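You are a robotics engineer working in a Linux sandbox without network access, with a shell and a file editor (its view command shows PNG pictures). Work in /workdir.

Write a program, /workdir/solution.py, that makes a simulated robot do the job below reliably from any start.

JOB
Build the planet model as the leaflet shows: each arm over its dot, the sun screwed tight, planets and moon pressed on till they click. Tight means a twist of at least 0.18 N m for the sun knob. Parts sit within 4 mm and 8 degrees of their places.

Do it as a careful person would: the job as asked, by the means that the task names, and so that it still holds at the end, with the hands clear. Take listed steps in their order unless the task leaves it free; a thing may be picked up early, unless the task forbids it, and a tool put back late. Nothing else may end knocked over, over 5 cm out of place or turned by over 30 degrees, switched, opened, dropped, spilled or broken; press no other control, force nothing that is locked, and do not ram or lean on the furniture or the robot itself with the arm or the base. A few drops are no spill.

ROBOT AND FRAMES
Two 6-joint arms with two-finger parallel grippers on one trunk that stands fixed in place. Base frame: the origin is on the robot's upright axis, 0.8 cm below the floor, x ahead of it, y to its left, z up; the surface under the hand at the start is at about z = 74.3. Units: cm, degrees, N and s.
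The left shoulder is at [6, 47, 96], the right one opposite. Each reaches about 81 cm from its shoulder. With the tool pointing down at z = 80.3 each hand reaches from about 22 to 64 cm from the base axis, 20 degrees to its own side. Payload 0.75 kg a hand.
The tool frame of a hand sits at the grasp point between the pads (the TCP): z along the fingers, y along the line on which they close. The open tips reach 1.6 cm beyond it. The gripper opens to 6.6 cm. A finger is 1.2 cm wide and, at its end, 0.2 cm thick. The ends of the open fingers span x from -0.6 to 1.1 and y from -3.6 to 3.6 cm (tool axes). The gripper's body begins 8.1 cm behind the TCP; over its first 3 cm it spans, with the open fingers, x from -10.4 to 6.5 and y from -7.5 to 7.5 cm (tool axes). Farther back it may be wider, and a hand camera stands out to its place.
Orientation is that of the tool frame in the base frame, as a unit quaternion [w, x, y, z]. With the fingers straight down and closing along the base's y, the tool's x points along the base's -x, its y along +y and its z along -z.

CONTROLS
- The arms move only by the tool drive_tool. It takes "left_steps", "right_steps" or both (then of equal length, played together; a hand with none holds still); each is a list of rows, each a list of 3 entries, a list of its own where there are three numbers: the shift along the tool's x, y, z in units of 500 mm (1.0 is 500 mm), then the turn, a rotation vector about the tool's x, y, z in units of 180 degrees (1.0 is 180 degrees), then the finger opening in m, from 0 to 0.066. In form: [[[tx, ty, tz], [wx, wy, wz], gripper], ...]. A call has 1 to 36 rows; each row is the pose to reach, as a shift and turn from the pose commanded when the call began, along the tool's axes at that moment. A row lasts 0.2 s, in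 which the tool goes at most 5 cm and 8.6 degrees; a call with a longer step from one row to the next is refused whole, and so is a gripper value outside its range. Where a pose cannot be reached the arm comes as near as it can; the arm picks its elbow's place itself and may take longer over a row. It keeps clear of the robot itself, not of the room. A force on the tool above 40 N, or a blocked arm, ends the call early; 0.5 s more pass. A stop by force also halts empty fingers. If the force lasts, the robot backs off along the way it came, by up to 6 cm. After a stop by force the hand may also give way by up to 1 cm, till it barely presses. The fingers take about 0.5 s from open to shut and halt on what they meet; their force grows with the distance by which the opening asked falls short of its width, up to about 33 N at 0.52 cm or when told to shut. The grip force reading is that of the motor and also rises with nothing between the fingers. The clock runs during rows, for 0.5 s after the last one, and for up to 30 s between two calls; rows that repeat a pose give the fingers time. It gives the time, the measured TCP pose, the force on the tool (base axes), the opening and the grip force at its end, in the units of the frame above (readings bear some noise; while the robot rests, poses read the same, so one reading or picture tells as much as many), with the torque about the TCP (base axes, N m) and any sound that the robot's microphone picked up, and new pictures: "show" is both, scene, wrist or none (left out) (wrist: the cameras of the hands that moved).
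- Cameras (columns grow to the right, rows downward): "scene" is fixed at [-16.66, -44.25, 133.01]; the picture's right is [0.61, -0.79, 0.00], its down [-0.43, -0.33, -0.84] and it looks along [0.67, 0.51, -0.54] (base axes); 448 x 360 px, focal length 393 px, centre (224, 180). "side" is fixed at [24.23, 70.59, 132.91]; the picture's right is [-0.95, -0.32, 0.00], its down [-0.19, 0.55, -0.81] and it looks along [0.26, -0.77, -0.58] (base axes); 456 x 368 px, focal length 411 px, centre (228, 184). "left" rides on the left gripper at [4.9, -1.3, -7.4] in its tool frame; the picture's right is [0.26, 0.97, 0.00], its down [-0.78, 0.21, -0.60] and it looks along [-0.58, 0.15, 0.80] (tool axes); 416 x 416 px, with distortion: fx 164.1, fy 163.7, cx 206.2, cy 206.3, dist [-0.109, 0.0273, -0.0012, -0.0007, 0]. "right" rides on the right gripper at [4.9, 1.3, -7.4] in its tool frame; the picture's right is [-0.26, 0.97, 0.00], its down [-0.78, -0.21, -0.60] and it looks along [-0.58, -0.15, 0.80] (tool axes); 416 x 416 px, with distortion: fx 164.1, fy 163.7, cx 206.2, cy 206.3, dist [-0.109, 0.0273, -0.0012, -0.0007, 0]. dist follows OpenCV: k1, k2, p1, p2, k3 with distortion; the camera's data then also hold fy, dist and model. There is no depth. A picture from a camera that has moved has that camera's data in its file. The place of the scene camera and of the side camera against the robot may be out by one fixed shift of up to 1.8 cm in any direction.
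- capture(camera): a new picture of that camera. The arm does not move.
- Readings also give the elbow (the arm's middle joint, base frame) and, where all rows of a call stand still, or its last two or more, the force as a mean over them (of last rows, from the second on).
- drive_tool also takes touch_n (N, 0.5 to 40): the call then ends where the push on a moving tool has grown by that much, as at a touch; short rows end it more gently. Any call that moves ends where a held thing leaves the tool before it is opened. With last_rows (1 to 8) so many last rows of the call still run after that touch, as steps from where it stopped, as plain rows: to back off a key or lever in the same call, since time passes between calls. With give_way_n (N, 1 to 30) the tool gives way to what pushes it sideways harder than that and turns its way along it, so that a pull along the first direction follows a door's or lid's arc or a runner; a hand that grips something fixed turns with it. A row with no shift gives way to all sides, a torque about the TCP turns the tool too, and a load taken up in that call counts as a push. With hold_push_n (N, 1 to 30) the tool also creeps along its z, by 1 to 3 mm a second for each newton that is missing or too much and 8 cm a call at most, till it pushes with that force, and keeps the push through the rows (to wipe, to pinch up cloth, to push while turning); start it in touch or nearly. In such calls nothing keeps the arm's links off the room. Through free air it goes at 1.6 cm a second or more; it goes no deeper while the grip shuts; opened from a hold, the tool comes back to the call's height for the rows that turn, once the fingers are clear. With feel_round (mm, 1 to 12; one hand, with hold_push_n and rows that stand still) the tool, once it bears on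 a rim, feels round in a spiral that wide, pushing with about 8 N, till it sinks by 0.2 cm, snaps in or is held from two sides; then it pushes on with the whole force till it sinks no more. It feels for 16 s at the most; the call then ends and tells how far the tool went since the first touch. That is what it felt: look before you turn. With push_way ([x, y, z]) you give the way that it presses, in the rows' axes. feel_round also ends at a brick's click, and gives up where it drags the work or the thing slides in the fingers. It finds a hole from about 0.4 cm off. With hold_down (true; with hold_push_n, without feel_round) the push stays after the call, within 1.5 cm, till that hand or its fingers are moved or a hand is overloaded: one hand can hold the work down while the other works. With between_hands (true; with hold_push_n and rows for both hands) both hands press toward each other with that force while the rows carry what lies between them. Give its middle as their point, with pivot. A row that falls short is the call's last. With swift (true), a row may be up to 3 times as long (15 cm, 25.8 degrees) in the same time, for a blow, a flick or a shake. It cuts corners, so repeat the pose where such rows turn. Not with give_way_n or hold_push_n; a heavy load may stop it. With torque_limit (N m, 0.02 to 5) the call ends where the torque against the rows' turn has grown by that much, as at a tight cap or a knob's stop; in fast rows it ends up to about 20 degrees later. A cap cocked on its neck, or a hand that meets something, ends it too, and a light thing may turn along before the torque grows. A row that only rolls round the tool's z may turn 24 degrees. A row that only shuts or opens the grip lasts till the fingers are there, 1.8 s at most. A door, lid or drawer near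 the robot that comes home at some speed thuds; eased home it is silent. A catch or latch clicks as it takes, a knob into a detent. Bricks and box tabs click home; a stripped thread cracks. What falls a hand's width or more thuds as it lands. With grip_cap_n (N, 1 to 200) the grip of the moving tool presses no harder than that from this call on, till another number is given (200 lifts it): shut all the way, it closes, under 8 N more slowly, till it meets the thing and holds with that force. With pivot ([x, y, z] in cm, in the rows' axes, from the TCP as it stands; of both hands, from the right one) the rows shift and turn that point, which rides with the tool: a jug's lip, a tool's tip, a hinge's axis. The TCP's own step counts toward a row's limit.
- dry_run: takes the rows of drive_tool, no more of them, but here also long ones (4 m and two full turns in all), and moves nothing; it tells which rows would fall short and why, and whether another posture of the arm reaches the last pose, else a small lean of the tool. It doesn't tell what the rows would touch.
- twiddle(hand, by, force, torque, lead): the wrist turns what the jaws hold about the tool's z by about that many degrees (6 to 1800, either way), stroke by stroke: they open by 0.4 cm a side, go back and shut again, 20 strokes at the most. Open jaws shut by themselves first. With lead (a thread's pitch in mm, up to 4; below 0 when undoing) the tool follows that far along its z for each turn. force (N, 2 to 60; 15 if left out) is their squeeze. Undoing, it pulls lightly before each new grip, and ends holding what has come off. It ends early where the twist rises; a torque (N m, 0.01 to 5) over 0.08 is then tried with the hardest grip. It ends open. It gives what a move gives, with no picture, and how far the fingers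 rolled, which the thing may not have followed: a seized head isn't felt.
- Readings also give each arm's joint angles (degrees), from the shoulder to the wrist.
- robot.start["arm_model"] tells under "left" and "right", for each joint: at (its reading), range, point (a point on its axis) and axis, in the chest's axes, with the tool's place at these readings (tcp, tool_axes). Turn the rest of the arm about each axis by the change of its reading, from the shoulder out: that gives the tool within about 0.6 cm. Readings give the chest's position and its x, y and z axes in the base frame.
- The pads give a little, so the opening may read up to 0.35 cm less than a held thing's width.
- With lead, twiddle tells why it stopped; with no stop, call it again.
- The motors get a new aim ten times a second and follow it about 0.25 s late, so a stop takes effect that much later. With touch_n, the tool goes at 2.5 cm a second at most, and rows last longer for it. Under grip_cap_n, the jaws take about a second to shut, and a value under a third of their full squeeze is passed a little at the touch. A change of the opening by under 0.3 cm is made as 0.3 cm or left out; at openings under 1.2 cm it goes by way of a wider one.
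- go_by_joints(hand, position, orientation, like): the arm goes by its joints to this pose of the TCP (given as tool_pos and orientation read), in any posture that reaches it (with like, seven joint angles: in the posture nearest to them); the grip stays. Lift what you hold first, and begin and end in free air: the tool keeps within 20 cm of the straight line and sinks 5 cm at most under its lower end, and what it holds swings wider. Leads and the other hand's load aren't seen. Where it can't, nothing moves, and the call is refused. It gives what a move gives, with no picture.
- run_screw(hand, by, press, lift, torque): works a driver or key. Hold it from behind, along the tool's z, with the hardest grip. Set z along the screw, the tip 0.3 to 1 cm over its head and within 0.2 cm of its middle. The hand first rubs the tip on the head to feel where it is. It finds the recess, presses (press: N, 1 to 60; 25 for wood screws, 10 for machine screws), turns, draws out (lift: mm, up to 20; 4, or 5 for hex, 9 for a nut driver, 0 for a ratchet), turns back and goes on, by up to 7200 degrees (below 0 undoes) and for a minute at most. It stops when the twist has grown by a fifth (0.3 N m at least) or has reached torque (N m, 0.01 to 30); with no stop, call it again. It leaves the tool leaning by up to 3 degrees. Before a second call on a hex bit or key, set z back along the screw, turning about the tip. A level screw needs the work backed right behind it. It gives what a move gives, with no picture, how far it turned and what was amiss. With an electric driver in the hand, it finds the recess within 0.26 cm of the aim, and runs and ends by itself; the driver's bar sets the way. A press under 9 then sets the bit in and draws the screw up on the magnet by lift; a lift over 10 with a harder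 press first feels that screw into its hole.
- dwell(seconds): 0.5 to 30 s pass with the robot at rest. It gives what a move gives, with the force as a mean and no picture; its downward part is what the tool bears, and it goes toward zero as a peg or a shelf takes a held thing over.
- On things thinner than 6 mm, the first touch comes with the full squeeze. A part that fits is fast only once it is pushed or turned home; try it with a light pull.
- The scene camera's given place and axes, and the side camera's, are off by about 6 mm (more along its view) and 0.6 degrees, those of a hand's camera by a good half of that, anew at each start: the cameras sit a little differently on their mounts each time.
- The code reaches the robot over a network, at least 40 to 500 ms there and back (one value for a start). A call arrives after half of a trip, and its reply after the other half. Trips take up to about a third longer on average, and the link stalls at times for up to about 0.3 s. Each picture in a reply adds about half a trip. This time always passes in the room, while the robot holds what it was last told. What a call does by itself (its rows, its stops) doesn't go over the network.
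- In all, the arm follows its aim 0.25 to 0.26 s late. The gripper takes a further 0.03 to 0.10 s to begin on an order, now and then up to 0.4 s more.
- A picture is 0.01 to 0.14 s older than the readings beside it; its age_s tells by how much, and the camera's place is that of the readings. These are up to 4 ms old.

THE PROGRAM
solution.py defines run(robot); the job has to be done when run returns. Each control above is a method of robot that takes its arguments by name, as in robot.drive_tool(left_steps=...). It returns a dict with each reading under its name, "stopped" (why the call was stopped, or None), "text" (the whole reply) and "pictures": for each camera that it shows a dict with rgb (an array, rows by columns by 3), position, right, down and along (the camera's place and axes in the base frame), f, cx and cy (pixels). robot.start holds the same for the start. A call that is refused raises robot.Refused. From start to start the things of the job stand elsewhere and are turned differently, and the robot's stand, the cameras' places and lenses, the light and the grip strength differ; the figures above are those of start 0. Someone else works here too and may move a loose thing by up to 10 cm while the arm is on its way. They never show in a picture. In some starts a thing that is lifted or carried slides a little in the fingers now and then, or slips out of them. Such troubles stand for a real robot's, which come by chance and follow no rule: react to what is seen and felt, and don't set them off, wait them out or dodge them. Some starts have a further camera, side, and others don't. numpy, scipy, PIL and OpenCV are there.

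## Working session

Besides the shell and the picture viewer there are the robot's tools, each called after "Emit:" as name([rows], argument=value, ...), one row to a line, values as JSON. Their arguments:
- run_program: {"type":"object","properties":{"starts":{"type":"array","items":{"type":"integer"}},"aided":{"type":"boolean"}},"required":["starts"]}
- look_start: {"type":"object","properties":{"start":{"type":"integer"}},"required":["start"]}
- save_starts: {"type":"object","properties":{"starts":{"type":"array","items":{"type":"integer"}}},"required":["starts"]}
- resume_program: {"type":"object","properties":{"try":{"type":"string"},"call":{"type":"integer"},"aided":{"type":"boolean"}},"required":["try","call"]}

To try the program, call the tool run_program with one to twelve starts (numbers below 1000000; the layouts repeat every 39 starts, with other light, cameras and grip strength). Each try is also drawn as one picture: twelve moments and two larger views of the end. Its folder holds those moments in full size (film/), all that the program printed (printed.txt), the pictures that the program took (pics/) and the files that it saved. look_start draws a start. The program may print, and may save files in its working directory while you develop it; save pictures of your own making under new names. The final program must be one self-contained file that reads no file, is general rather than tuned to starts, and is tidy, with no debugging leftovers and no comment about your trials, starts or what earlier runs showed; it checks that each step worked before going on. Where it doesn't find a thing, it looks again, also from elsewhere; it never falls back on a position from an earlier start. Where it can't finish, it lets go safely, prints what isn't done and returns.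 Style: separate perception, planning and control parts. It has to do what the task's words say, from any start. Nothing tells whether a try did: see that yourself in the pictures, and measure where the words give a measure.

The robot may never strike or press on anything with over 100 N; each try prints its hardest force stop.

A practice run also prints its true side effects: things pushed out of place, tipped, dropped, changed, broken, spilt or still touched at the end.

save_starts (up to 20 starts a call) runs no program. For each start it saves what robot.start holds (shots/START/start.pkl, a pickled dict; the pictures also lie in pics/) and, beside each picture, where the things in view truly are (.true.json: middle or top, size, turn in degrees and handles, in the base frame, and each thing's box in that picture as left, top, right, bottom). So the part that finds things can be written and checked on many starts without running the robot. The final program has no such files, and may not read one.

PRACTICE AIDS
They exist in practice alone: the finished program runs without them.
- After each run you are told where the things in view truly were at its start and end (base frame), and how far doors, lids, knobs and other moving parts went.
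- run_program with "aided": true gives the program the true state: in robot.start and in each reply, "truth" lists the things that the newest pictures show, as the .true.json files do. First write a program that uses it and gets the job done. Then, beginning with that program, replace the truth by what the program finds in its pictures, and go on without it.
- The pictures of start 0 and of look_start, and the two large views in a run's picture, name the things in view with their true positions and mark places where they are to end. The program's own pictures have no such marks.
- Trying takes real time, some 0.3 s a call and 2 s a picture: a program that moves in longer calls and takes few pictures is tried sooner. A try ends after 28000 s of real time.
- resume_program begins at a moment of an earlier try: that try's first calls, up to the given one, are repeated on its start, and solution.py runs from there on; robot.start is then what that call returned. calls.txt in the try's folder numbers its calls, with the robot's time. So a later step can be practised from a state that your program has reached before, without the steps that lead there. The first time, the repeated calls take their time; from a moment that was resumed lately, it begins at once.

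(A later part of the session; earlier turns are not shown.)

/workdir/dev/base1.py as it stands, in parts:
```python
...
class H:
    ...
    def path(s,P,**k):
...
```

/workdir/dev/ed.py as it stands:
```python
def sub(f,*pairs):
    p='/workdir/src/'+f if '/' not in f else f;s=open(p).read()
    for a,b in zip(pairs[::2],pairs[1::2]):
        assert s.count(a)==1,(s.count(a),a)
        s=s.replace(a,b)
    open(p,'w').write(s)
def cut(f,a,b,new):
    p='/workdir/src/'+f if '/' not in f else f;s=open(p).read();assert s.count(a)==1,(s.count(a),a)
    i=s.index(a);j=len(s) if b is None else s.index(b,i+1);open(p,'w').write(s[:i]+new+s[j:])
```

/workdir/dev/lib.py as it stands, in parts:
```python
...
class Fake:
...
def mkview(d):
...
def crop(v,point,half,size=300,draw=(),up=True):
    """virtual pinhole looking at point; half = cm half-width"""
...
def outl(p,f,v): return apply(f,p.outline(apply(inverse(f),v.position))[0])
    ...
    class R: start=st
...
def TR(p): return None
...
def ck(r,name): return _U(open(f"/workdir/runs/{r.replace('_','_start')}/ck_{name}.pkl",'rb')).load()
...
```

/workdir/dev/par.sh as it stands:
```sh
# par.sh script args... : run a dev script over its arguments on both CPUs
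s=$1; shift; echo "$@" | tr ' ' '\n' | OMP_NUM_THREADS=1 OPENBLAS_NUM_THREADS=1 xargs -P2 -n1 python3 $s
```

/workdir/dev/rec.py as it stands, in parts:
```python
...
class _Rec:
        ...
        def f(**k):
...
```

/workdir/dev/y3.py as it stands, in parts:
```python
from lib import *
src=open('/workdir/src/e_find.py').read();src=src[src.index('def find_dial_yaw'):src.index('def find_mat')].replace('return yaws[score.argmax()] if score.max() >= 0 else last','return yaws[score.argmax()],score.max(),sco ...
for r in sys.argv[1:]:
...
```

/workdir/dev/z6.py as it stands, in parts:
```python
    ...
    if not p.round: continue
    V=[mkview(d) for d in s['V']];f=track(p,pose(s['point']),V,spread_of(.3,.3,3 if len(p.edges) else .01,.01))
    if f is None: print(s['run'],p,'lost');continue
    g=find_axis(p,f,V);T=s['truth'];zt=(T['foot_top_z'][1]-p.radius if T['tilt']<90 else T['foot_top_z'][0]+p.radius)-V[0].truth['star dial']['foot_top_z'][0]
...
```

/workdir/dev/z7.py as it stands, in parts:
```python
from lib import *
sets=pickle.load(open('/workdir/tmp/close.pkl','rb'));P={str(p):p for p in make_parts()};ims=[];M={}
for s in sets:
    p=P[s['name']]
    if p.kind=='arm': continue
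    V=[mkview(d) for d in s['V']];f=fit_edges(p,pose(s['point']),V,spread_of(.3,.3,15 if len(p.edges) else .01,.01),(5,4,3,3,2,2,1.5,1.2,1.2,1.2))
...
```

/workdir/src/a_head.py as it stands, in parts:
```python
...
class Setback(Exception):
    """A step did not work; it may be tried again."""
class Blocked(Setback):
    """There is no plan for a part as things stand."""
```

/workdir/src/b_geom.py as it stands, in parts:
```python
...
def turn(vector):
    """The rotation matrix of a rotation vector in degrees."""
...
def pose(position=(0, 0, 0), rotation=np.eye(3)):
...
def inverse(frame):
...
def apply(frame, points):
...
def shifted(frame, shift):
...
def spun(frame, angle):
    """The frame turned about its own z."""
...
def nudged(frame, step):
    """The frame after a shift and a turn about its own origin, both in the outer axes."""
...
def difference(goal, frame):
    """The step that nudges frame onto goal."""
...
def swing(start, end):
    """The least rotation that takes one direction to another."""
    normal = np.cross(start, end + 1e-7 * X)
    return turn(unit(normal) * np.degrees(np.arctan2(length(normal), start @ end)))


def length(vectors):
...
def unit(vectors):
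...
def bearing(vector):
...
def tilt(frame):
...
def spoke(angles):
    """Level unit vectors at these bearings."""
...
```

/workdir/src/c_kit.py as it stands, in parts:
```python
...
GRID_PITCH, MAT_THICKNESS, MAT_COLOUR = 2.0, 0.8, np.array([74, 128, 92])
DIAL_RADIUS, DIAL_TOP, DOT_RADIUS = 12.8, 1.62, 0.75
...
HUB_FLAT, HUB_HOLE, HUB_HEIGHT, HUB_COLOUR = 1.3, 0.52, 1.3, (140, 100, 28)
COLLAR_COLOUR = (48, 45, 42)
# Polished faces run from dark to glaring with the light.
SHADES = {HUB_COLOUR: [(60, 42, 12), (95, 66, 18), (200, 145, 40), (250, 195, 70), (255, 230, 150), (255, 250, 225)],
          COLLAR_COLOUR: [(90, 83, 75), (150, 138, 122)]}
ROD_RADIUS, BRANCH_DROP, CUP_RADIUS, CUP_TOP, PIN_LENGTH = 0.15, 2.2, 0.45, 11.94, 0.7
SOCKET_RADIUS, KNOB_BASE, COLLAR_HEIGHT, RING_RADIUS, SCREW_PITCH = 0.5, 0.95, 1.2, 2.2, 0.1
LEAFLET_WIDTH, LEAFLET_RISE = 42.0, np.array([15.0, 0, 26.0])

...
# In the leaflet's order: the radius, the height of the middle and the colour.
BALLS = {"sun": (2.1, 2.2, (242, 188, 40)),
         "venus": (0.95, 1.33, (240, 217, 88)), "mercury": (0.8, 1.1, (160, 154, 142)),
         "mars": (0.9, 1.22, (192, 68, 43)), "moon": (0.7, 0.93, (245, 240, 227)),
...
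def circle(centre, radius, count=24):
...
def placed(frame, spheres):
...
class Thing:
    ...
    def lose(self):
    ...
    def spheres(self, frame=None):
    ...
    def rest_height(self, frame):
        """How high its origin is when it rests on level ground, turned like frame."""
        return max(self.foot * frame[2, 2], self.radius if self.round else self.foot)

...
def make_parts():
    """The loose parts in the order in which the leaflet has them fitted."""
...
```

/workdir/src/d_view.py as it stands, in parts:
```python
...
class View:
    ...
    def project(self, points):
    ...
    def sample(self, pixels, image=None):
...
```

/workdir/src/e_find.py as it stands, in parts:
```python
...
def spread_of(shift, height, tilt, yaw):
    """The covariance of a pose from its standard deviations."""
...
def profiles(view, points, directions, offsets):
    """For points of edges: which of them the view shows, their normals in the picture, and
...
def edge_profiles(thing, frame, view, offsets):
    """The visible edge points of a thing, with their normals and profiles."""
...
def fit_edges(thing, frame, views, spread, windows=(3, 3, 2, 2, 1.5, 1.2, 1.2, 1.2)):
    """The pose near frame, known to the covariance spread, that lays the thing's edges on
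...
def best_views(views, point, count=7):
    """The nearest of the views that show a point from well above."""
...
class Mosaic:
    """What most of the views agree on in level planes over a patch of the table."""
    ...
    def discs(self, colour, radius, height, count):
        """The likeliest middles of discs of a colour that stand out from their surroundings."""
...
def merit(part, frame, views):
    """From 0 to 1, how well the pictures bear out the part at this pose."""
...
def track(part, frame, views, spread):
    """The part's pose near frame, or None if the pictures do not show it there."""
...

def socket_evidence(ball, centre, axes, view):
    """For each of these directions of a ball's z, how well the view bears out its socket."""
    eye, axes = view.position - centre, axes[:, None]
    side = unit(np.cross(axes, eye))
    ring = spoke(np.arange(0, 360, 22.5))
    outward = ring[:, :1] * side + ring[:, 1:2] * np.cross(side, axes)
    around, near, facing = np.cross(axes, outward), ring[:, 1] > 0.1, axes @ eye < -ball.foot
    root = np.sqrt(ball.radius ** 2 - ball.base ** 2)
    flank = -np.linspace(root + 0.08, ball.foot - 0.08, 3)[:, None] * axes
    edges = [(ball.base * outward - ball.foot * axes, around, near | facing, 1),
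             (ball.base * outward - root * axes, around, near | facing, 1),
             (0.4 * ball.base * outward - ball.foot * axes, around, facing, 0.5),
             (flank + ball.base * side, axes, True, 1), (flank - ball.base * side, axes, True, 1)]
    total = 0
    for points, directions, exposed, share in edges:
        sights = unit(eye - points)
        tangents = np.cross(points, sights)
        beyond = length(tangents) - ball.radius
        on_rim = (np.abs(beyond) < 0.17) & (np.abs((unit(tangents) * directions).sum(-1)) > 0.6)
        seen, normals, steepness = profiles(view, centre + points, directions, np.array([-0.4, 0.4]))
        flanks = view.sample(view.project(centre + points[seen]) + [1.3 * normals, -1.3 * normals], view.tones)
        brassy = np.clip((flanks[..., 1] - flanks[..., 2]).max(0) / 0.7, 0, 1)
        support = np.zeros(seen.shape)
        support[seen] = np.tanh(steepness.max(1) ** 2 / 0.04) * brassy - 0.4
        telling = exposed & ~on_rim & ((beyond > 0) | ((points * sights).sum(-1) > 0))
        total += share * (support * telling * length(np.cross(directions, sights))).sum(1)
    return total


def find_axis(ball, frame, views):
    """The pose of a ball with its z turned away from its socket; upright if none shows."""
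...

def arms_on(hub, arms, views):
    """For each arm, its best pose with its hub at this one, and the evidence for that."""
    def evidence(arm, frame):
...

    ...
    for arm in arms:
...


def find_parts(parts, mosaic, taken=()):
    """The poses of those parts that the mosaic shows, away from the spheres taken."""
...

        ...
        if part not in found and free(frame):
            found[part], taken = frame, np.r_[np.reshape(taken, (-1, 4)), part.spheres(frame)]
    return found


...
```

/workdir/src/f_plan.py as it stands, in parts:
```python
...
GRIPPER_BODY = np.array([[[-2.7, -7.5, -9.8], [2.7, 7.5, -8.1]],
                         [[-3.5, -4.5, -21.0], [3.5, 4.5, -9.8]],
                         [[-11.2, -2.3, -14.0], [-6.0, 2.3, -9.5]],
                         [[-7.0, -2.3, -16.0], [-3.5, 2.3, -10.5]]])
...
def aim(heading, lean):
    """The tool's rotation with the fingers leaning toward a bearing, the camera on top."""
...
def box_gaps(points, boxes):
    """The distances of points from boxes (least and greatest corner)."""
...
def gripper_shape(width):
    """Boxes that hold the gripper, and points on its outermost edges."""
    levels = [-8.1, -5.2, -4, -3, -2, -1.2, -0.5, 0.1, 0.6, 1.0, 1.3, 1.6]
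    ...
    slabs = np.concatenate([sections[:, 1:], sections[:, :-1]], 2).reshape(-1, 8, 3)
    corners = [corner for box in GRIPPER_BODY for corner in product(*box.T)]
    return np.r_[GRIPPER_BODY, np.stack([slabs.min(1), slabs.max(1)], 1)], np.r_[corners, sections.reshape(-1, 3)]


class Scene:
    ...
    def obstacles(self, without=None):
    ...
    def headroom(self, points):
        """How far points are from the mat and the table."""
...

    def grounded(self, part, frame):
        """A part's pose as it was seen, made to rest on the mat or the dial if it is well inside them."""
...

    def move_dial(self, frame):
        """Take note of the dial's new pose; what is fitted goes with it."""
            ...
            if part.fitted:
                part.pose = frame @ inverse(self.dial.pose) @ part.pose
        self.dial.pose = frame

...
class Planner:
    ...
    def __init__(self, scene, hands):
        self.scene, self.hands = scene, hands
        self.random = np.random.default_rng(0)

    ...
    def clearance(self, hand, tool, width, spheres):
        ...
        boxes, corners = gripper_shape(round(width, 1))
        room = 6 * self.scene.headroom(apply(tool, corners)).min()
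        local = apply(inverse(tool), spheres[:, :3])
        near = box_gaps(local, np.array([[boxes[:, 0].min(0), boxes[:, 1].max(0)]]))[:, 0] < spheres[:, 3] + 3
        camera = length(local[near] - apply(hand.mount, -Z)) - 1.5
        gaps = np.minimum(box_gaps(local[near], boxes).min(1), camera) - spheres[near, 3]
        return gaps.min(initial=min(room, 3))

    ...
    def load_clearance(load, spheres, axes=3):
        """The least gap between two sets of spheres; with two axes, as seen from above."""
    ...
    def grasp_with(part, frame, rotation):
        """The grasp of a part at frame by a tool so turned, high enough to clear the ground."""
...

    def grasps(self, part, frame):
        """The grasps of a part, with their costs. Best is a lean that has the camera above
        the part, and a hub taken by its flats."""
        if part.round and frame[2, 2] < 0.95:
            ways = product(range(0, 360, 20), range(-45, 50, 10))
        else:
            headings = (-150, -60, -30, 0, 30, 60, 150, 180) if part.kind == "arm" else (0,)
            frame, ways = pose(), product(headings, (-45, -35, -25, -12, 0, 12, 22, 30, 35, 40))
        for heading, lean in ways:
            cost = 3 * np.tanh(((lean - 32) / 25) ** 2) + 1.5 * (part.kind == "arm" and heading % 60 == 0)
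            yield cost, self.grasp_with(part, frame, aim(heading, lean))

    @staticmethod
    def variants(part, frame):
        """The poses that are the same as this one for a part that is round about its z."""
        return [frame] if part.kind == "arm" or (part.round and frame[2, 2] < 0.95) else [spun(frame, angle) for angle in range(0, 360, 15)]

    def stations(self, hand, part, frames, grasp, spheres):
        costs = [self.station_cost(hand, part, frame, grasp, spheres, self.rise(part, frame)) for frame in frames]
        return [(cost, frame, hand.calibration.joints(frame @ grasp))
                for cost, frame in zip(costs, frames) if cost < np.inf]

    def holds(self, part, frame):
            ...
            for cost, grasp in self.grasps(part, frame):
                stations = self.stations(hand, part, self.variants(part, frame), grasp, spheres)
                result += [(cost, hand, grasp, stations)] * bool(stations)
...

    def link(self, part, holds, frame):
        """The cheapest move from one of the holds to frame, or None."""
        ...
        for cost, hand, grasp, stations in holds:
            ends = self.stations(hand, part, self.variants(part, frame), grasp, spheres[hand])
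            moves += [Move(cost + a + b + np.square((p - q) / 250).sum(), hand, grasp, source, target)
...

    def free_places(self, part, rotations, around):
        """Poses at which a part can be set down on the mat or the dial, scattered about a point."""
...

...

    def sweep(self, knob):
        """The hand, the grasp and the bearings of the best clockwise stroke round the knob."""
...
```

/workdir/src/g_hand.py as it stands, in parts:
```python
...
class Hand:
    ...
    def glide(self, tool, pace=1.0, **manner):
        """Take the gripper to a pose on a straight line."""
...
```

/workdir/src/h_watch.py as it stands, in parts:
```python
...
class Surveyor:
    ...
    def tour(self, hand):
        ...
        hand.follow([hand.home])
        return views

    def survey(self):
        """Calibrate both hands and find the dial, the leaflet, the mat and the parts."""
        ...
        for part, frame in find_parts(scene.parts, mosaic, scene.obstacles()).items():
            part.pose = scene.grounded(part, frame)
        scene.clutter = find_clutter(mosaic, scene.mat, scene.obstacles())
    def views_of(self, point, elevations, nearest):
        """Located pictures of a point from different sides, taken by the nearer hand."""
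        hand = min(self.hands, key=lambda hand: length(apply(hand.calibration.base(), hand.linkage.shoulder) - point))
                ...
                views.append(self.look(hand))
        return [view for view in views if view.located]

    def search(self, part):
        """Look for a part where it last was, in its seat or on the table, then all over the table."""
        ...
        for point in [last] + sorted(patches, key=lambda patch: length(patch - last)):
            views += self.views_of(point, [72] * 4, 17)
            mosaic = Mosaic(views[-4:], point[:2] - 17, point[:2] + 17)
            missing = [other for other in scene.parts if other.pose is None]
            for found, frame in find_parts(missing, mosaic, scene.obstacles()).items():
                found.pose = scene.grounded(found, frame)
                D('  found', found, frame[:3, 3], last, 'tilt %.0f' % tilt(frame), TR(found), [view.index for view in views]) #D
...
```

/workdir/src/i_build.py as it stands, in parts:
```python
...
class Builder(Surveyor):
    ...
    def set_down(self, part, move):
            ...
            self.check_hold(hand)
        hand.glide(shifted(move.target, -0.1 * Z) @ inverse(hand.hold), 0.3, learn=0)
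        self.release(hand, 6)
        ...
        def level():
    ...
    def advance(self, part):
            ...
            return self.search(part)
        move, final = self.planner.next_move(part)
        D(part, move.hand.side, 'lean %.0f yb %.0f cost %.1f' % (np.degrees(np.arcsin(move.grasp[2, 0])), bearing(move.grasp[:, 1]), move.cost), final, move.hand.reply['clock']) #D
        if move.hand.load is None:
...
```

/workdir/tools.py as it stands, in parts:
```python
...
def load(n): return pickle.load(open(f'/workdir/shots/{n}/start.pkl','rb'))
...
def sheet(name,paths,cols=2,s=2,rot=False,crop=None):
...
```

View /workdir/tmp/a.png

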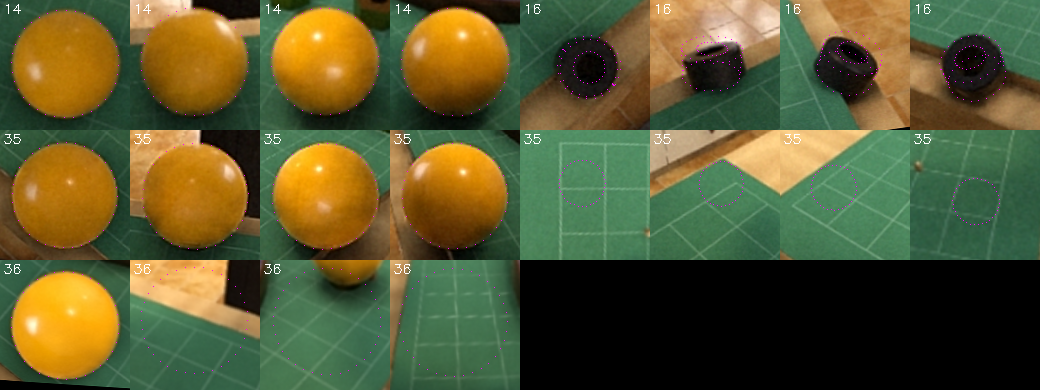

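```bash
cd /workdir/dev; cat > z8.py <<'EOF'
from lib import *
sets=pickle.load(open('/workdir/tmp/close.pkl','rb'));P={str(p):p for p in make_parts()};ims=[];R={}
for s in sets:
    p=P[s['name']]
    if not p.round: continue
    V=[mkview(d) for d in s['V']];f=track(p,pose(s['point']),V,spread_of(.3,.3,.01,.01))
    if f is None: continue
    o=np.arange(-3,3.1,.25);m=[]
    for v in V:
        pts,n,st=edge_profiles(p,f,v,o);sg=np.sign(((v.project(pts)-v.project(f[:3,3]))*n).sum(1));w=st**4+1e-9;k=length(pts-f[:3,3])<p.radius+.01
        m.append(np.median((sg*(w@o)/w.sum(1))[k])/length(v.project(pts[k])-v.project(f[:3,3])).mean()*p.radius)
    R.setdefault(p.name,[]).append(np.mean(m))
    if p.name=='earth' and s['run'] in('10','6','14'):
        ax={'10':-Z,'6':Z,'14':np.array([-.92,-.03,.39])}[s['run']]
        for v in V[-3:]:
            c=fit_edges(p,f,[v],spread_of(.3,.3,.01,.01))[:3,3];g=pose(c,swing(Z,ax))
            ims.append(crop(v,c,1.8,250,[outl(p,g,v),apply(g,np.array(circle(-p.foot*Z,.5)+circle(-.866*Z,.5))[:,:3])]))
for k,v in R.items(): print(k,np.array(v))
sheet('a',ims,4,1)
EOF
python3 z8.py
```

```text
venus [0.07 0.06 0.05 0.06 0.07 0.06 0.06 0.07 0.03]
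mercury [ 0.01  0.01  0.01  0.01  0.01 -0.01 -0.   -0.    0.01]
mars [-0.02 -0.01 -0.03 -0.01 -0.   -0.02 -0.02 -0.02]
moon [ 0.02  0.03  0.03  0.    0.02  0.02 -0.    0.01  0.02]
earth [0.   0.04 0.03 0.02 0.04 0.01 0.04 0.03 0.02 0.01]
saturn [-0.02 -0.03 -0.02 -0.02 -0.04 -0.01 -0.02 -0.02 -0.03]
jupiter [ 0.03  0.03  0.03 -0.02  0.02  0.02 -0.03  0.02 -0.02]
sun [-0.01 -0.01 -0.01 -0.02 -0.01 -0.03 -0.02]
```

View /workdir/tmp/a.png

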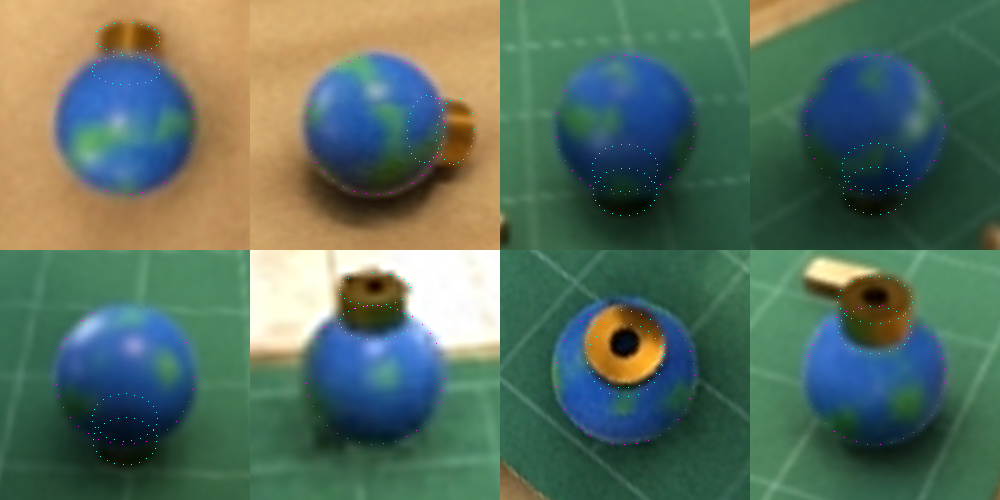

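```bash
cd /workdir/dev; cat > z9.py <<'EOF'
from lib import *
sets=pickle.load(open('/workdir/tmp/close.pkl','rb'));P={str(p):p for p in make_parts()}
s=sets[-1];p=P[s['name']];V=[mkview(d) for d in s['V']];f=track(p,pose(s['point']),V,spread_of(.3,.3,.01,.01));print(f[:3,3])
for v in V:
    c=fit_edges(p,f,[v],spread_of(.3,.3,.01,.01))[:3,3];print(c,socket_evidence(p,c,np.array([-Z,Z,X]),v))
    g=pose(c,swing(Z,-Z));e=np.array(circle(-p.foot*Z,.5,12));seen,n,st=profiles(v,apply(g,e[:,:3]),e[:,3:6]@g[:3,:3].T,np.array([-2,-1,0,1,2.]));print(st.T)
EOF
python3 z9.py
```

```text
[-16.85 -21.72   0.92]
[-16.87 -21.66   0.94] [ 4.65 -3.64  0.  ]
[[0.18 0.   0.   0.22 0.   0.   0.62 0.   0.04 0.   0.02 0.  ]
 [1.12 0.4  0.4  0.79 0.02 0.16 0.34 0.02 0.   0.32 0.29 0.31]
 [1.03 0.94 0.68 0.64 0.1  0.   0.47 0.35 0.   0.46 0.57 0.84]
 [0.47 0.46 0.13 0.15 0.02 0.   0.18 0.19 0.   0.5  0.34 0.5 ]
 [0.05 0.   0.01 0.   0.02 0.   0.53 0.6  0.   0.1  0.01 0.01]]
[-16.87 -21.75   0.97] [11.99  0.   -9.81]
[[0.58 0.41 0.36 0.   0.   0.02 0.11 0.17 0.46 0.44 0.52 0.5 ]
 [0.97 0.56 0.66 0.47 0.   0.26 0.41 0.84 0.73 1.   0.89 0.84]
 [0.74 0.61 0.76 0.78 0.43 0.71 0.69 0.8  0.97 0.91 0.78 0.64]
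 [0.45 0.37 0.8  0.86 0.74 0.87 0.73 0.8  0.75 0.55 0.38 0.29]
 [0.27 0.05 0.5  0.8  0.64 0.57 0.4  0.52 0.23 0.15 0.1  0.  ]]
[-16.83 -21.7    0.95] [  6.42  -3.04 -10.91]
[[0.   0.1  0.19 0.13 0.21 0.18 0.   0.01 0.38 0.26 0.02 0.22]
 [0.28 0.04 0.   0.27 0.36 0.35 0.08 0.27 0.39 0.32 0.41 0.53]
 [0.35 0.   0.   0.21 0.39 0.14 0.   0.84 0.93 0.61 0.65 0.57]
 [0.21 0.   0.   0.06 0.31 0.   0.   0.46 0.27 0.5  0.42 0.36]
 [0.12 0.01 0.   0.   0.21 0.   0.   0.06 0.29 0.25 0.11 0.19]]
```

```bash
cd /workdir/dev; cat >> z9.py <<'EOF'
print(swing(Z,-Z));count=900
heights = np.linspace(1, -1, count)[:, None]
axes = (spoke(np.arange(count) * 137.5) * np.sqrt(1 - heights ** 2) + Z * heights)
print(socket_evidence(p,c,axes,v)[-10:],swing(Z,Z));print(find_axis(p,f,V))
EOF
python3 z9.py | tail -12
```

```text
 [0.12 0.01 0.   0.   0.21 0.   0.   0.06 0.29 0.25 0.11 0.19]]
[[-1. -0.  0.]
 [ 0.  1.  0.]
 [-0.  0. -1.]]
[-2.16  6.63 -1.62 -1.91  2.45  2.63  6.36  1.09  2.23  6.42] [[ 1.  0.  0.]
 [ 0.  1.  0.]
 [-0.  0.  1.]]
  axis [-0.15  0.14  0.98] tilt 12 ev -3.6
[[  1.     0.     0.   -16.85]
 [  0.     1.     0.   -21.72]
 [ -0.     0.     1.     0.92]
 [  0.     0.     0.     1.  ]]
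```

```bash
cd /workdir && cat > /tmp/e7.py <<'EOF'
import sys; sys.path.insert(0,'/workdir/dev')
from ed import *
sub('b_geom.py','''    normal = np.cross(start, end + 1e-7 * X)
    return turn(unit(normal) * np.degrees(np.arctan2(length(normal), start @ end)))''',
'''    normal = np.cross(start, end)
    angle = np.degrees(np.arctan2(length(normal), start @ end))
    return turn(unit(normal if length(normal) > 1e-6 else np.cross(start, X)) * angle)''')
cut('e_find.py','def socket_evidence(','def arms_on','''def axis_evidence(ball, centre, axes, view):
    """For each of these directions of a ball's z, how well the view bears out its brass
    socket and its ring. Edges near the ball's own outline tell nothing."""
    eye, axes = view.position - centre, axes[:, None]

    def evidence(points, directions, exposed=True, brass=True):
        sights = unit(eye - points)
        tangents = np.cross(points, sights)
        beyond = length(tangents) - ball.radius
        on_outline = (np.abs(beyond) < 0.17) & (np.abs((unit(tangents) * directions).sum(-1)) > 0.6)
        seen, normals, steepness = profiles(view, centre + points, directions, np.array([-0.4, 0.4]))
        beside = view.sample(view.project(centre + points[seen]) + [1.3 * normals, -1.3 * normals], view.tones)
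        warmth = np.clip((beside[..., 1] - beside[..., 2]).max(0) / 0.7, 0, 1) if brass else 1
        support = np.zeros(seen.shape)
        support[seen] = np.tanh(steepness.max(1) ** 2 / 0.04) * warmth - 0.4
        telling = exposed & ~on_outline & ((beyond > 0) | ((points * sights).sum(-1) > 0))
        return (support * telling * length(np.cross(directions, sights))).sum(1)

    side, spokes = unit(np.cross(axes, eye)), spoke(np.arange(0, 360, 22.5))
    outward = spokes[:, :1] * side + spokes[:, 1:2] * np.cross(side, axes)
    around, facing = np.cross(axes, outward), axes @ eye < -ball.foot
    root = np.sqrt(ball.radius ** 2 - ball.base ** 2)
    shank = -np.linspace(root + 0.08, ball.foot - 0.08, 3)[:, None] * axes
    total = 0.5 * evidence(0.4 * ball.base * outward - ball.foot * axes, around, facing)
    for depth, flank in ((root, side), (ball.foot, -side)):
        total += evidence(ball.base * outward - depth * axes, around, facing | (spokes[:, 1] > 0.1))
        total += evidence(shank + ball.base * flank, axes)
    return total + 2 * evidence(ball.span / 2 * outward, around, ball.span > 2 * ball.radius, False)


def find_axis(ball, frame, views):
    """The pose of a ball with its z turned away from its socket; upright unless it plainly is not."""
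    centres = [fit_edges(ball, frame, [view], spread_of(0.3, 0.3, 0.01, 0.01))[:3, 3] for view in views]
    axis = Z
    for cap, count in ((180, 900), (12, 150)):
        heights = np.linspace(1, np.cos(np.radians(cap)), count)[:, None]
        axes = spoke(np.arange(count) * 137.5) * np.sqrt(1 - heights ** 2) + Z * heights
        axes = np.r_[[Z], axes @ swing(Z, axis).T]
        evidence = sum(axis_evidence(ball, centre, axes, view) for centre, view in zip(centres, views))
        axis = axes[evidence.argmax()]
    toppled = evidence.max() - max(evidence[0], 0) > (1.5 if axis[2] < 0.8 else 6) and axis[2] < 0.95
    D('  axis', axis, 'tilt %.0f ev %.1f/%.1f%s' % (np.degrees(np.arccos(axis[2])), evidence.max(), evidence[0], '!' * int(toppled))) #D
    return pose(frame[:3, 3], swing(Z, axis if toppled else Z))


def fit_any_way(part, frame, views):
    """The best pose near frame of a part that may be tilted."""
    spread = spread_of(0.4, 0.4, 15 if len(part.edges) else 0.01, 15)
    guesses = [spun(frame, yaw) for yaw in ((0, 20, 40) if part.kind == "hub" else (0,))]
    if len(part.edges) and part.kind != "hub":
        guesses += [nudged(frame, np.r_[0, 0, 0, tip]) for tip in 28 * spoke(np.arange(0, 360, 60.0))]
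    return max((fit_edges(part, guess, views, spread, (4, 3, 3, 2, 2, 1.5, 1.2, 1.2, 1.2)) for guess in guesses),
               key=lambda fitted: merit(part, fitted, views) - tilt(fitted) / 600)


def look_alikes(part, mosaic, count):
    """Fitted poses of what may be this ball, collar or hub."""
    rise, radius = 0 if part.round else part.foot, max(part.radius, length(part.body[:, :2]).max() + 0.3)
    for height in (part.foot + rise, min(part.foot, part.radius) + rise - MAT_THICKNESS):
        for point in mosaic.discs(part.colour, radius, height, count):
            views = best_views(mosaic.views, point)
            if len(views) > 1:
                yield fit_any_way(part, pose(point - Z * rise), views)


''')
sub('c_kit.py','''          COLLAR_COLOUR: [(90, 83, 75), (150, 138, 122)]}''','''          COLLAR_COLOUR: [(90, 83, 75), (150, 138, 122)], SUN_COLOUR: [(215, 145, 15)]}''',
'COLLAR_COLOUR = (48, 45, 42)','COLLAR_COLOUR, SUN_COLOUR = (48, 45, 42), (242, 188, 40)','(2.1, 2.2, (242, 188, 40))','(2.1, 2.2, SUN_COLOUR)',
'"venus": (0.95, 1.33,','"venus": (1.0, 1.3,',
'''        return max(self.foot * frame[2, 2], self.radius if self.round else self.foot)''',
'''        cosine, sine = frame[2, 2], length(frame[2, :2])
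        return max(self.foot * cosine + self.base * sine, self.span / 2 * sine, self.radius * self.round)''')
cut('f_plan.py','    def grounded(','    def move_dial','')
sub('e_find.py','def find_parts(','''def grounded(part, frame):
    """A part's pose as it was seen, made to rest on the table, the mat or the dial if it nearly does."""
    if part.kind != "arm" and tilt(frame) < LEVEL:
        frame = pose(frame[:3, 3])
    gap = min(part.rest_height(frame) + np.array([-MAT_THICKNESS, 0, DIAL_TOP]) - frame[2, 3], key=abs)
    return shifted(frame, Z * gap) if abs(gap) < 0.35 else frame


def find_parts(''','found[part], taken = frame, np.r_','found[part], taken = grounded(part, frame), np.r_')
sub('c_kit.py','LEAFLET_WIDTH, LEAFLET_RISE =','LEVEL = 10  # A part that is tilted by less than this counts as standing.\nLEAFLET_WIDTH, LEAFLET_RISE =')
sub('h_watch.py','part.pose = scene.grounded(part, frame)','part.pose = frame','found.pose = scene.grounded(found, frame)','found.pose = frame')
sub('/workdir/dev/z6.py',"f=track(p,pose(s['point']),V,spread_of(.3,.3,3 if len(p.edges) else .01,.01))","f=fit_any_way(p,pose(s['point']),V)","    if not p.round: continue","    if p.kind=='arm': continue",
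"    if f is None: print(s['run'],p,'lost');continue","""    if merit(p,f,V)<.45: print(s['run'],p,'lost');continue
    if not p.round: rows.setdefault(p.name,[]).append('%.0f/%d/%.2f/%.2f'%(tilt(f),s['truth']['tilt'],f[2,3],grounded(p,f)[2,3]));continue""")
EOF
python3 /tmp/e7.py; cd dev; python3 z6.py; sh par.sh u6.py 0 1 2 3 6 10 14 15 16 18 26 30 35 36 | sort -n
```

```text
14 earth ball true 67 32.0 [-0.92 -0.03  0.39] tilt 67 ev 7.1/0.0! dz -0.47
18 moon ball true 80 -70.0 [-0.98 -0.1   0.19] tilt 79 ev 23.8/-1.2! dz -0.31
30 mercury ball true 74 -31.0 [-0.96 -0.17  0.21] tilt 78 ev 11.5/2.6! dz -0.30
35 mars ball lost
35 jupiter ball true 81 -110.0 [ 0.93 -0.34  0.11] tilt 84 ev 4.9/0.0! dz -0.75
36 sun knob lost
36 moon ball true 79 57.0 [0.93 0.   0.36] tilt 69 ev 9.9/-3.3! dz -0.20
6 jupiter ball true 56 -73.0 [-0.64 -0.67  0.39] tilt 67 ev 2.8/0.0! dz -1.12
10 earth ball true 180 -168.0 [ 0.  0. -1.] tilt 180 ev 22.9/-6.7! dz -0.08
spacer 3/0/0.56/0.60 0/0/0.55/0.60 33/31/0.26/0.36 2/0/0.57/0.60 26/26/0.20/0.27 0/0/0.56/0.60 4/0/0.57/0.60 2/0/0.56/0.60 1/0/0.55/0.60
sun 22/1.2/0.0/+17 15/1.8/0.0/+17 20/1.4/0.0/+15 13/2.0/0.0/+16 25/2.8/0.0/+16 26/2.3/0.0/+17 26/2.9/0.0/+15 23/3.7/0.0/+14
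venus 0/3.7/3.7/+9 3/3.2/2.0/+7 4/4.1/3.2/+6 0/1.8/1.8/+8 2/7.2/6.8/+8 0/1.0/1.0/+7 3/6.1/2.2/+7 3/5.5/4.3/+9 1/6.5/6.1/+10
mercury 4/-1.1/-1.6/+4 22/-2.9/-3.8/+4 6/0.4/-3.7/+2 5/-0.6/-1.0/+4 24/-3.2/-3.8/+4 6/2.1/0.2/+2 27/-0.6/-4.4/+6 2/-1.0/-2.4/+4
mars 3/3.6/2.9/+8 5/1.2/-1.3/+7 7/4.1/1.4/+7 1/4.1/3.2/+5 3/1.9/-0.2/+5 3/-2.0/-2.6/+7 4/5.0/2.4/+8 1/2.8/2.0/+5
moon 0/0.5/0.5/+11 1/1.8/1.8/+9 6/2.6/0.5/-0 1/1.4/1.2/+10 0/0.3/0.3/+11 26/9.9/6.6/+0 0/-0.7/-0.7/+10
saturn 0/56.9/56.9/+14 4/59.5/55.6/+14 2/61.6/57.6/+17 3/59.6/58.9/+16 3/63.3/62.0/+15 4/64.1/62.1/+16 4/59.4/57.5/+16 3/54.0/53.9/+13 3/62.5/61.8/+16
jupiter 11/0.1/0.0/+13 11/1.8/0.0/+11 11/0.6/0.0/+12 39/0.2/0.0/+10 13/0.9/0.0/+11 0/0.0/0.0/+13 0/0.0/0.0/+14
earth 8/-2.8/-5.8/+9 25/-3.6/-8.8/+10 4/-1.6/-3.4/+4 4/-3.3/-4.1/+5 3/4.8/3.8/+5 29/-2.2/-6.2/+4 22/0.0/-8.4/+6 25/-3.6/-7.0/+5
22.76520609855652
0 yaw 1.3: +2/-0 +2/-0 +3/1 +3/0 +4/2 +5/2 +0/0 +0 +0 +0 0.5(mars ball) +0 +0 +0 +0/0 +0 22s
1 yaw -1.0: +2/-0 +3/0 +3/2 +12/-0 +2/1 +3/1 +0/0 +0 +0 +0 +0 +0 +0 +0/0 +0 21s
2 yaw -0.5: +2/-0 +9/-0 +1/0 +2/0 +1/0 +4/2 +0/0 +0 +0 +0 +0 -80 +0 +0/0 +0 21s
3 yaw -0.3: 0.6(saturn arm) +7/0 +3/0 +1/0 +3/0 +2/1 +2/1 0.5(spacer collar) -26/32 +0 +0 +0 +0 +0 +0 +0/0 +0 19s
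6 yaw 0.2: +2/-0 +7/-1 +1/0 +7/0 +1/0 +5/2 -46/18 +0 -80 +0 +0 +0 +0 +0/0 0.8(jupiter ball) -116L 20s
10 yaw -0.4: +2/0 +2/-0 +1/0 +12/-1 +1/0 +2/1 +0/0 +0 +0 +0 +0 +37 +0 +0/0 +0 19s
14 yaw 0.5: +2/-0 +2/-0 +1/1 +3/0 +5/2 +2/1 +0/0 +0 +0 +0 +0 +0 -80L +0/0 +0 21s
15 yaw -0.1: +2/-0 +3/0 +1/0 +3/0 +10/5 0.6(mercury arm) -49/-14L +0/0 +0 +0 +0 +0 +0 +0 +0/0 +0 20s
16 yaw 0.0: +3/0 +8/-0 +1/0 +13/-0 +3/1 +4/2 MISS(spacer collar) +0 +0 +0 +0 +0 +0 +0/0 +0 23s
18 yaw 0.4: +2/-0 +9/-0 +0/0 +13/-0 +2/1 +9/4 +0/0 +0 +0 +0 +0 -80L +0 +0/0 +0 22s
26 yaw -0.2: +2/-0 +2/1 +1/0 +4/1 +3/1 +3/1 -44/-7L +0 +0 +0 +0 +0 +0 +0/0 +0 20s
30 yaw -0.1: +2/-0 +2/-0 +1/1 +13/-0 +1/0 +4/2 +0/0 +0 +0 11.7(mercury ball) -115L +0 +0 -80 +0/0 +0 22s
35 yaw -0.4: +2/-0 +2/-0 +2/1 +3/0 +8/4 +4/2 +0/0 +0 +0 +0 +0 -80 +0 +0/0 -80L 22s
36 yaw 0.2: +2/-0 +8/-1 +1/0 +13/-0 +3/1 +6/3 +0/0 +0 +0 +38 +0 -80L +0 +0/0 +0 21s
```

```bash
cd /workdir && cat > /tmp/e8.py <<'EOF'
import sys; sys.path.insert(0,'/workdir/dev')
from ed import *
sub('e_find.py','''fit_edges(part, guess, views, spread, (4, 3, 3, 2, 2, 1.5, 1.2, 1.2, 1.2)) for guess''','fit_edges(part, guess, views, spread) for guess','tilt(fitted) / 600','tilt(fitted) / 250')
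cut('f_plan.py','    def grasps(','    def stations(','''    def grasps(self, part, frame):
        """The grasps of a part, with their costs. Best is a lean that has the camera above
        the part, and a hub taken by its flats."""
        leans = range(-48, 46, 3) if self.thorough else (-45, -35, -25, -12, 0, 12, 22, 30, 35, 40)
        if part.round and tilt(frame) > LEVEL:
            headings = bearing(frame[:3, 2]) + np.arange(0, 360, 15 if self.thorough else 30)
        else:
            frame, headings = pose(), (-150, -60, -30, 0, 30, 60, 150, 180) if part.kind == "arm" else (0,)
        for heading, lean in product(headings, leans):
            cost = 3 * np.tanh(((lean - 32) / 25) ** 2) + 1.5 * (part.kind == "arm" and heading % 60 == 0)
            yield cost, self.grasp_with(part, frame, aim(heading, lean))

    def variants(self, part, frame, grasp):
        """The poses that are the same as this one for a part that is round about its z,
        and that have the jaws about level."""
        if part.kind == "arm":
            return [frame]
        frames = [spun(frame, angle) for angle in range(0, 360, 5 if self.thorough else 15)]
        return [frame for frame in frames if abs(frame[2] @ grasp[:, 1]) < 0.2]

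''')
sub('f_plan.py','''                stations = self.stations(hand, part, self.variants(part, frame), grasp, spheres)''',
'''                frames = [frame] if part.round and tilt(frame) > LEVEL else self.variants(part, frame, grasp)
                stations = self.stations(hand, part, frames, grasp, spheres)''',
'self.variants(part, frame), grasp, spheres[hand])','self.variants(part, frame, grasp), grasp, spheres[hand])',
'self.random = np.random.default_rng(0)','self.random, self.thorough = np.random.default_rng(0), False')
cut('f_plan.py','    def free_places(','    def sweep','''    def free_places(self, part, slant, count):
        """Poses at which a part, tilted by slant, can be set down on the mat or the dial."""
        spheres, (low, high), centre = self.scene.obstacles(part), self.scene.mat, self.scene.dial.pose[:3, 3]
        for place in self.random.normal(centre - 5 * X, [11, 16, 0], (count, 3)):
            on_dial = length(place - centre) < DIAL_RADIUS
            frame = pose(place, turn(Z * self.random.uniform(0, 360)) @ turn(Y * slant))
            frame = shifted(frame, Z * (part.rest_height(frame) + on_dial * DIAL_TOP))
            load = part.spheres(frame)
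            if on_dial:
                borne = length(load[:, :2] - centre[:2]).max() < DIAL_RADIUS - 1.5 and not slant
            else:
                margin = 5 if part.round and tilt(part.pose) > LEVEL else 2
                borne = ((load[:, :2] > low[:2] + margin) & (load[:, :2] < high[:2] - margin)).all()
            if borne and self.load_clearance(load, spheres[spheres[:, 2] > on_dial - 0.5], 2) > 1:
                yield frame

    def relays(self, part, holds, slant, onward):
        """A few moves to free places, each with its cost and that of the move onward from there."""
        options = []
        for count, place in enumerate(self.free_places(part, slant, 2500)):
            first = self.link(part, holds, place)
            second = first and onward(place)
            if second:
                options.append((first.cost + second.cost, first))
            if count * len(options) > (30 if slant else 250) or count > (60 if slant else 400):
                break
        return options

    def ways(self, part):
        """The moves with which a part may go on, each with its cost and whether it ends at the seat.

        A part that is tilted is first stood up, a toppled ball by as many turns as it takes.
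        """
        holds = [(0, hand, inverse(hand.hold), [(0, part.pose, hand.joints)]) for hand in self.hands if hand.load is part]
        seat, holds = self.scene.seat(part), holds or self.holds(part, part.pose)
        direct = self.link(part, holds, seat) if tilt(part.pose) < LEVEL else None
        options = [(direct.cost - 6, direct)] if direct else []
        endings = self.holds(part, seat) if holds and not (direct and direct.cost < 7) else []
        if endings:
            options += self.relays(part, holds, 0, partial(self.link, part, endings))
        if endings and not options:
            options = self.relays(part, holds, 0, partial(self.link, part, holds)) * (tilt(part.pose) > LEVEL or self.thorough)
        for slant, next_slant in ((72, 0), (115, 72)) if endings and part.round and tilt(part.pose) > LEVEL else ():
            options = options or self.relays(part, holds, slant, lambda place: self.link(
                part, self.holds(part, place), place @ pose(rotation=turn(Y * (next_slant - slant)))))
        return [(cost, move, move is direct) for cost, move in options]

    def next_move(self, part):
        """The move that brings a part to its seat, or else on its way there, and which of the two it is."""
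        for self.thorough in (False, True):
            options = self.ways(part)
            if options:
                return min(options, key=lambda option: option[0])[1:]
        raise Blocked(f"there is no way to bring the {part} to its seat")

''')
sub('f_plan.py','''            options = options or self.relays(part, holds, slant, lambda place: self.link(
                part, self.holds(part, place), place @ pose(rotation=turn(Y * (next_slant - slant)))))
''','''            options = options or self.relays(part, holds, slant, partial(self.tip_up, part, slant - next_slant))
''','''    def relays(''','''    def tip_up(self, ball, angle, place):
        """The move that tips a toppled ball up by an angle where it lies, or None."""
        frame = place @ pose(rotation=turn(-Y * angle))
        frame = shifted(frame, Z * (ball.rest_height(frame) - ball.rest_height(place)))
        return self.link(ball, self.holds(ball, place), frame)

    def relays(''')
sub('h_watch.py','''    def search(''','''    def inspect(self, part):
        """Look closely at how a part stands or lies."""
        views = self.views_of(part.pose[:3, 3], [88, 55, 55, 55], 11.5)
        located = [view for view in views if view.located]
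        trusted = located if len(located) > 1 else views
        frame = track(part, fit_any_way(part, part.pose, trusted), trusted, spread_of(0.3, 0.3, 0.01, 0.01))
        D('  inspect', part, frame is not None and (difference(frame, part.pose), frame[2, 3], tilt(frame)), [view.index for view in views], len(located), TR(part)) #D
        if frame is None:
            part.lose()
            raise Setback(f"the {part} is not where it was")
        part.pose = grounded(part, find_axis(part, frame, views) if part.round else frame)

    def search(''','''        return [view for view in views if view.located]

    def inspect''','''        return views

    def inspect''','"""Located pictures of a point','"""Pictures of a point',
'''            views += self.views_of(point, [72] * 4, 17)
            mosaic = Mosaic(views[-4:],''','''            views += [view for view in self.views_of(point, [72] * 4, 17) if view.located]
            mosaic = Mosaic(views[-4:],''')
sub('i_build.py','''        move, final = self.planner.next_move(part)
''','''        if all(hand.load is None for hand in self.hands) and (part.kind != "arm" or tilt(part.pose) > LEVEL):
            self.inspect(part)
        move, final = self.planner.next_move(part)
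''','''hand.glide(shifted(move.target, -0.1 * Z)''','''hand.glide(shifted(move.target, -0.25 * Z)''')
EOF
python3 /tmp/e8.py; cd dev; cat > z10.py <<'EOF'
from lib import *
import lib
lib.D=lambda *a:0
sets=pickle.load(open('/workdir/tmp/close.pkl','rb'))
for r in sys.argv[1:]:
  for s in sets:
    if s['run']!=r or s['t0']['tilt']<10 or s['name']=='mars ball': continue
    S=ck('027_'+r,'survey') if r!='10' else ck('026_10','earthball');sc=S.scene;pl=S.planner;fresh={str(p):p for p in make_parts()};t0=time.time()
    for p in sc.parts: p.__dict__.update({k:v for k,v in fresh[str(p)].__dict__.items() if k not in('pose','fitted','fast')})
    for p in sc.parts:
        if str(p)==s['name']: break
        p.pose=sc.seat(p)
    V=[mkview(d) for d in s['V']];f=fit_any_way(p,p.pose if p.kind=='arm' else pose(s['point']),V);p.pose=grounded(p,find_axis(p,f,V) if p.round else f);txt=f'{r} {p} tilt {tilt(p.pose):.0f} z {p.pose[2,3]:.2f} merit {merit(p,f,V):.2f}:'
    for k in range(6):
        try: m,fin=pl.next_move(p)
        except Blocked as e: txt+=' BLOCKED';break
        L=lambda f:'%.0f/%.0f'%tuple(np.degrees(np.arcsin((f@m.grasp)[2,:2])))
        txt+=f' {m.hand.side[0]} {L(m.source)}>{L(m.target)} t{tilt(m.target):.0f} c{m.cost:.0f}'+'T'*pl.thorough+';'
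        if fin: break
        p.pose=m.target
    print(txt,'%.0fs'%(time.time()-t0))
EOF
time timeout 550 sh par.sh z10.py 14 16 18 26 30 35 36 10 6 15
```

```text
16 spacer collar tilt 33 z 0.36 merit 0.73: l -3/1>30/0 t0 c1; l 35/0>35/0 t0 c2; 5s
14 earth ball tilt 67 z 0.20 merit 0.92: r 30/0>-37/0 t0 c1; r 30/0>30/0 t0 c1; 7s
26 spacer collar tilt 23 z 0.23 merit 0.77: l 7/-1>30/0 t0 c1; l 35/0>35/0 t0 c2; 5s
18 moon ball tilt 79 z -0.10 merit 0.72: r -35/-0>44/0 t0 c5; r 30/0>30/0 t0 c3; 8s
30 mercury ball tilt 78 z 0.00 merit 0.72: r -45/-0>33/0 t0 c5; l 35/0>35/0 t0 c3; 4sTraceback (most recent call last):
  File "/workdir/dev/z10.py", line 15, in <module>
    try: m,fin=pl.next_move(p)
               ~~~~~~~~~~~~^^^
  File "/workdir/src/f_plan.py", line 272, in next_move
    options = self.ways(part)
  File "/workdir/src/f_plan.py", line 264, in ways
    options = self.relays(part, holds, 0, partial(self.link, part, holds)) * (tilt(part.pose) > LEVEL or self.thorough)
              ~~~~~~~~~~~~~~~~~~~~~~~~~~~~~~~~~~~~~~~~~~~~~~~~~~~~~~~~~~~~~^~~~~~~~~~~~~~~~~~~~~~~~~~~~~~~~~~~~~~~~~~~~
TypeError: can't multiply sequence by non-int of type 'numpy.bool'
Traceback (most recent call last):
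  File "/workdir/dev/z10.py", line 15, in <module>
    try: m,fin=pl.next_move(p)
               ~~~~~~~~~~~~^^^
  File "/workdir/src/f_plan.py", line 272, in next_move
    options = self.ways(part)
  File "/workdir/src/f_plan.py", line 264, in ways
    options = self.relays(part, holds, 0, partial(self.link, part, holds)) * (tilt(part.pose) > LEVEL or self.thorough)
              ~~~~~~~~~~~~~~~~~~~~~~~~~~~~~~~~~~~~~~~~~~~~~~~~~~~~~~~~~~~~~^~~~~~~~~~~~~~~~~~~~~~~~~~~~~~~~~~~~~~~~~~~~
TypeError: can't multiply sequence by non-int of type 'numpy.bool'
Traceback (most recent call last):
  File "/workdir/dev/z10.py", line 15, in <module>
    try: m,fin=pl.next_move(p)
               ~~~~~~~~~~~~^^^
  File "/workdir/src/f_plan.py", line 272, in next_move
    options = self.ways(part)
  File "/workdir/src/f_plan.py", line 264, in ways
    options = self.relays(part, holds, 0, partial(self.link, part, holds)) * (tilt(part.pose) > LEVEL or self.thorough)
              ~~~~~~~~~~~~~~~~~~~~~~~~~~~~~~~~~~~~~~~~~~~~~~~~~~~~~~~~~~~~~^~~~~~~~~~~~~~~~~~~~~~~~~~~~~~~~~~~~~~~~~~~~
TypeError: can't multiply sequence by non-int of type 'numpy.bool'
Traceback (most recent call last):
  File "/workdir/dev/z10.py", line 15, in <module>
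    try: m,fin=pl.next_move(p)
               ~~~~~~~~~~~~^^^
  File "/workdir/src/f_plan.py", line 272, in next_move
    options = self.ways(part)
  File "/workdir/src/f_plan.py", line 264, in ways
    options = self.relays(part, holds, 0, partial(self.link, part, holds)) * (tilt(part.pose) > LEVEL or self.thorough)
              ~~~~~~~~~~~~~~~~~~~~~~~~~~~~~~~~~~~~~~~~~~~~~~~~~~~~~~~~~~~~~^~~~~~~~~~~~~~~~~~~~~~~~~~~~~~~~~~~~~~~~~~~~
TypeError: can't multiply sequence by non-int of type 'numpy.bool'

real	2m2.144s
user	2m35.312s
sys	0m1.729s
```

```bash
cd /workdir && cat > /tmp/e9.py <<'EOF'
import sys; sys.path.insert(0,'/workdir/dev')
from ed import *
cut('f_plan.py','        if endings:\n            options +=','        return [(cost, move, move is direct)','''        if endings:
            options += self.relays(part, holds, 0, partial(self.link, part, endings))
            if tilted or self.thorough:
                options = options or self.relays(part, holds, 0, partial(self.link, part, holds))
            for slant, angle in ((72, 72), (115, 43)) if tilted and part.round else ():
                options = options or self.relays(part, holds, slant, partial(self.tip_up, part, angle))
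''')
sub('f_plan.py','''        direct = self.link(part, holds, seat) if tilt(part.pose) < LEVEL else None
''','''        tilted = tilt(part.pose) > LEVEL
        direct = None if tilted else self.link(part, holds, seat)
''',
'''    """Boxes that hold the gripper, and points on its outermost edges."""''','''    """Boxes that hold the gripper, and its outermost corners with the room that each needs."""''',
'''    corners = [corner for box in GRIPPER_BODY for corner in product(*box.T)]
    return np.r_[GRIPPER_BODY, np.stack([slabs.min(1), slabs.max(1)], 1)], np.r_[corners, sections.reshape(-1, 3)]
''','''    corners = [[*corner, 0.6] for box in GRIPPER_BODY for corner in product(*box.T)]
    corners += [[*corner, 0] for corner in sections.reshape(-1, 3)]
    return np.r_[GRIPPER_BODY, np.stack([slabs.min(1), slabs.max(1)], 1)], np.array(corners)
''',
'''        room = 6 * self.scene.headroom(apply(tool, corners)).min()
''','''        camera = apply(hand.mount, -Z)
        corners = placed(tool, np.r_[corners, [[*camera, 2.5]]])
        room = 6 * (self.scene.headroom(corners[:, :3]) - corners[:, 3]).min()
        if room < 0:
            return room
''','''        camera = length(local[near] - apply(hand.mount, -Z)) - 1.5
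        gaps = np.minimum(box_gaps(local[near], boxes).min(1), camera) - spheres[near, 3]''',
'''        gaps = np.minimum(box_gaps(local[near], boxes).min(1), length(local[near] - camera) - 1.5) - spheres[near, 3]''',
'''        return [frame for frame in frames if abs(frame[2] @ grasp[:, 1]) < 0.2]''',
'''        return [frame for frame in frames if abs(frame[2] @ grasp[:, 1]) < 0.2 and frame[2] @ grasp[:, 2] < -0.5]''',
'and that have the jaws about level.','and that have the jaws about level and the fingers pointing down.')
EOF
python3 /tmp/e9.py; cd dev; time timeout 570 sh par.sh z10.py 15 18 35 36 10 6
```

```text
18 moon ball tilt 79 z -0.10 merit 0.72: r -35/-0>44/0 t0 c5; r 30/0>30/0 t0 c3; 7s
35 jupiter ball tilt 84 z 0.80 merit 0.58: r 30/0>37/10 t72 c1; r 30/0>-42/0 t0 c1; r 35/0>35/0 t0 c1; 16s
36 moon ball tilt 69 z 0.00 merit 0.70: r 30/0>27/-0 t72 c3; r 30/0>-42/-0 t0 c2; r 30/0>30/0 t0 c3; 13s
6 jupiter ball tilt 67 z 0.80 merit 0.59: r 40/-0>45/-1 t72 c2; r 30/0>-42/0 t0 c1; r 30/0>30/0 t0 c1; 12s
10 earth ball tilt 180 z 1.00 merit 0.63: r 35/0>-30/0 t115 c2; r 30/0>-13/-0 t72 c1; r 22/0>-50/-0 t0 c3; l 35/0>35/0 t0 c2; 49s
real	1m6.626s
user	1m38.668s
sys	0m0.775s
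```

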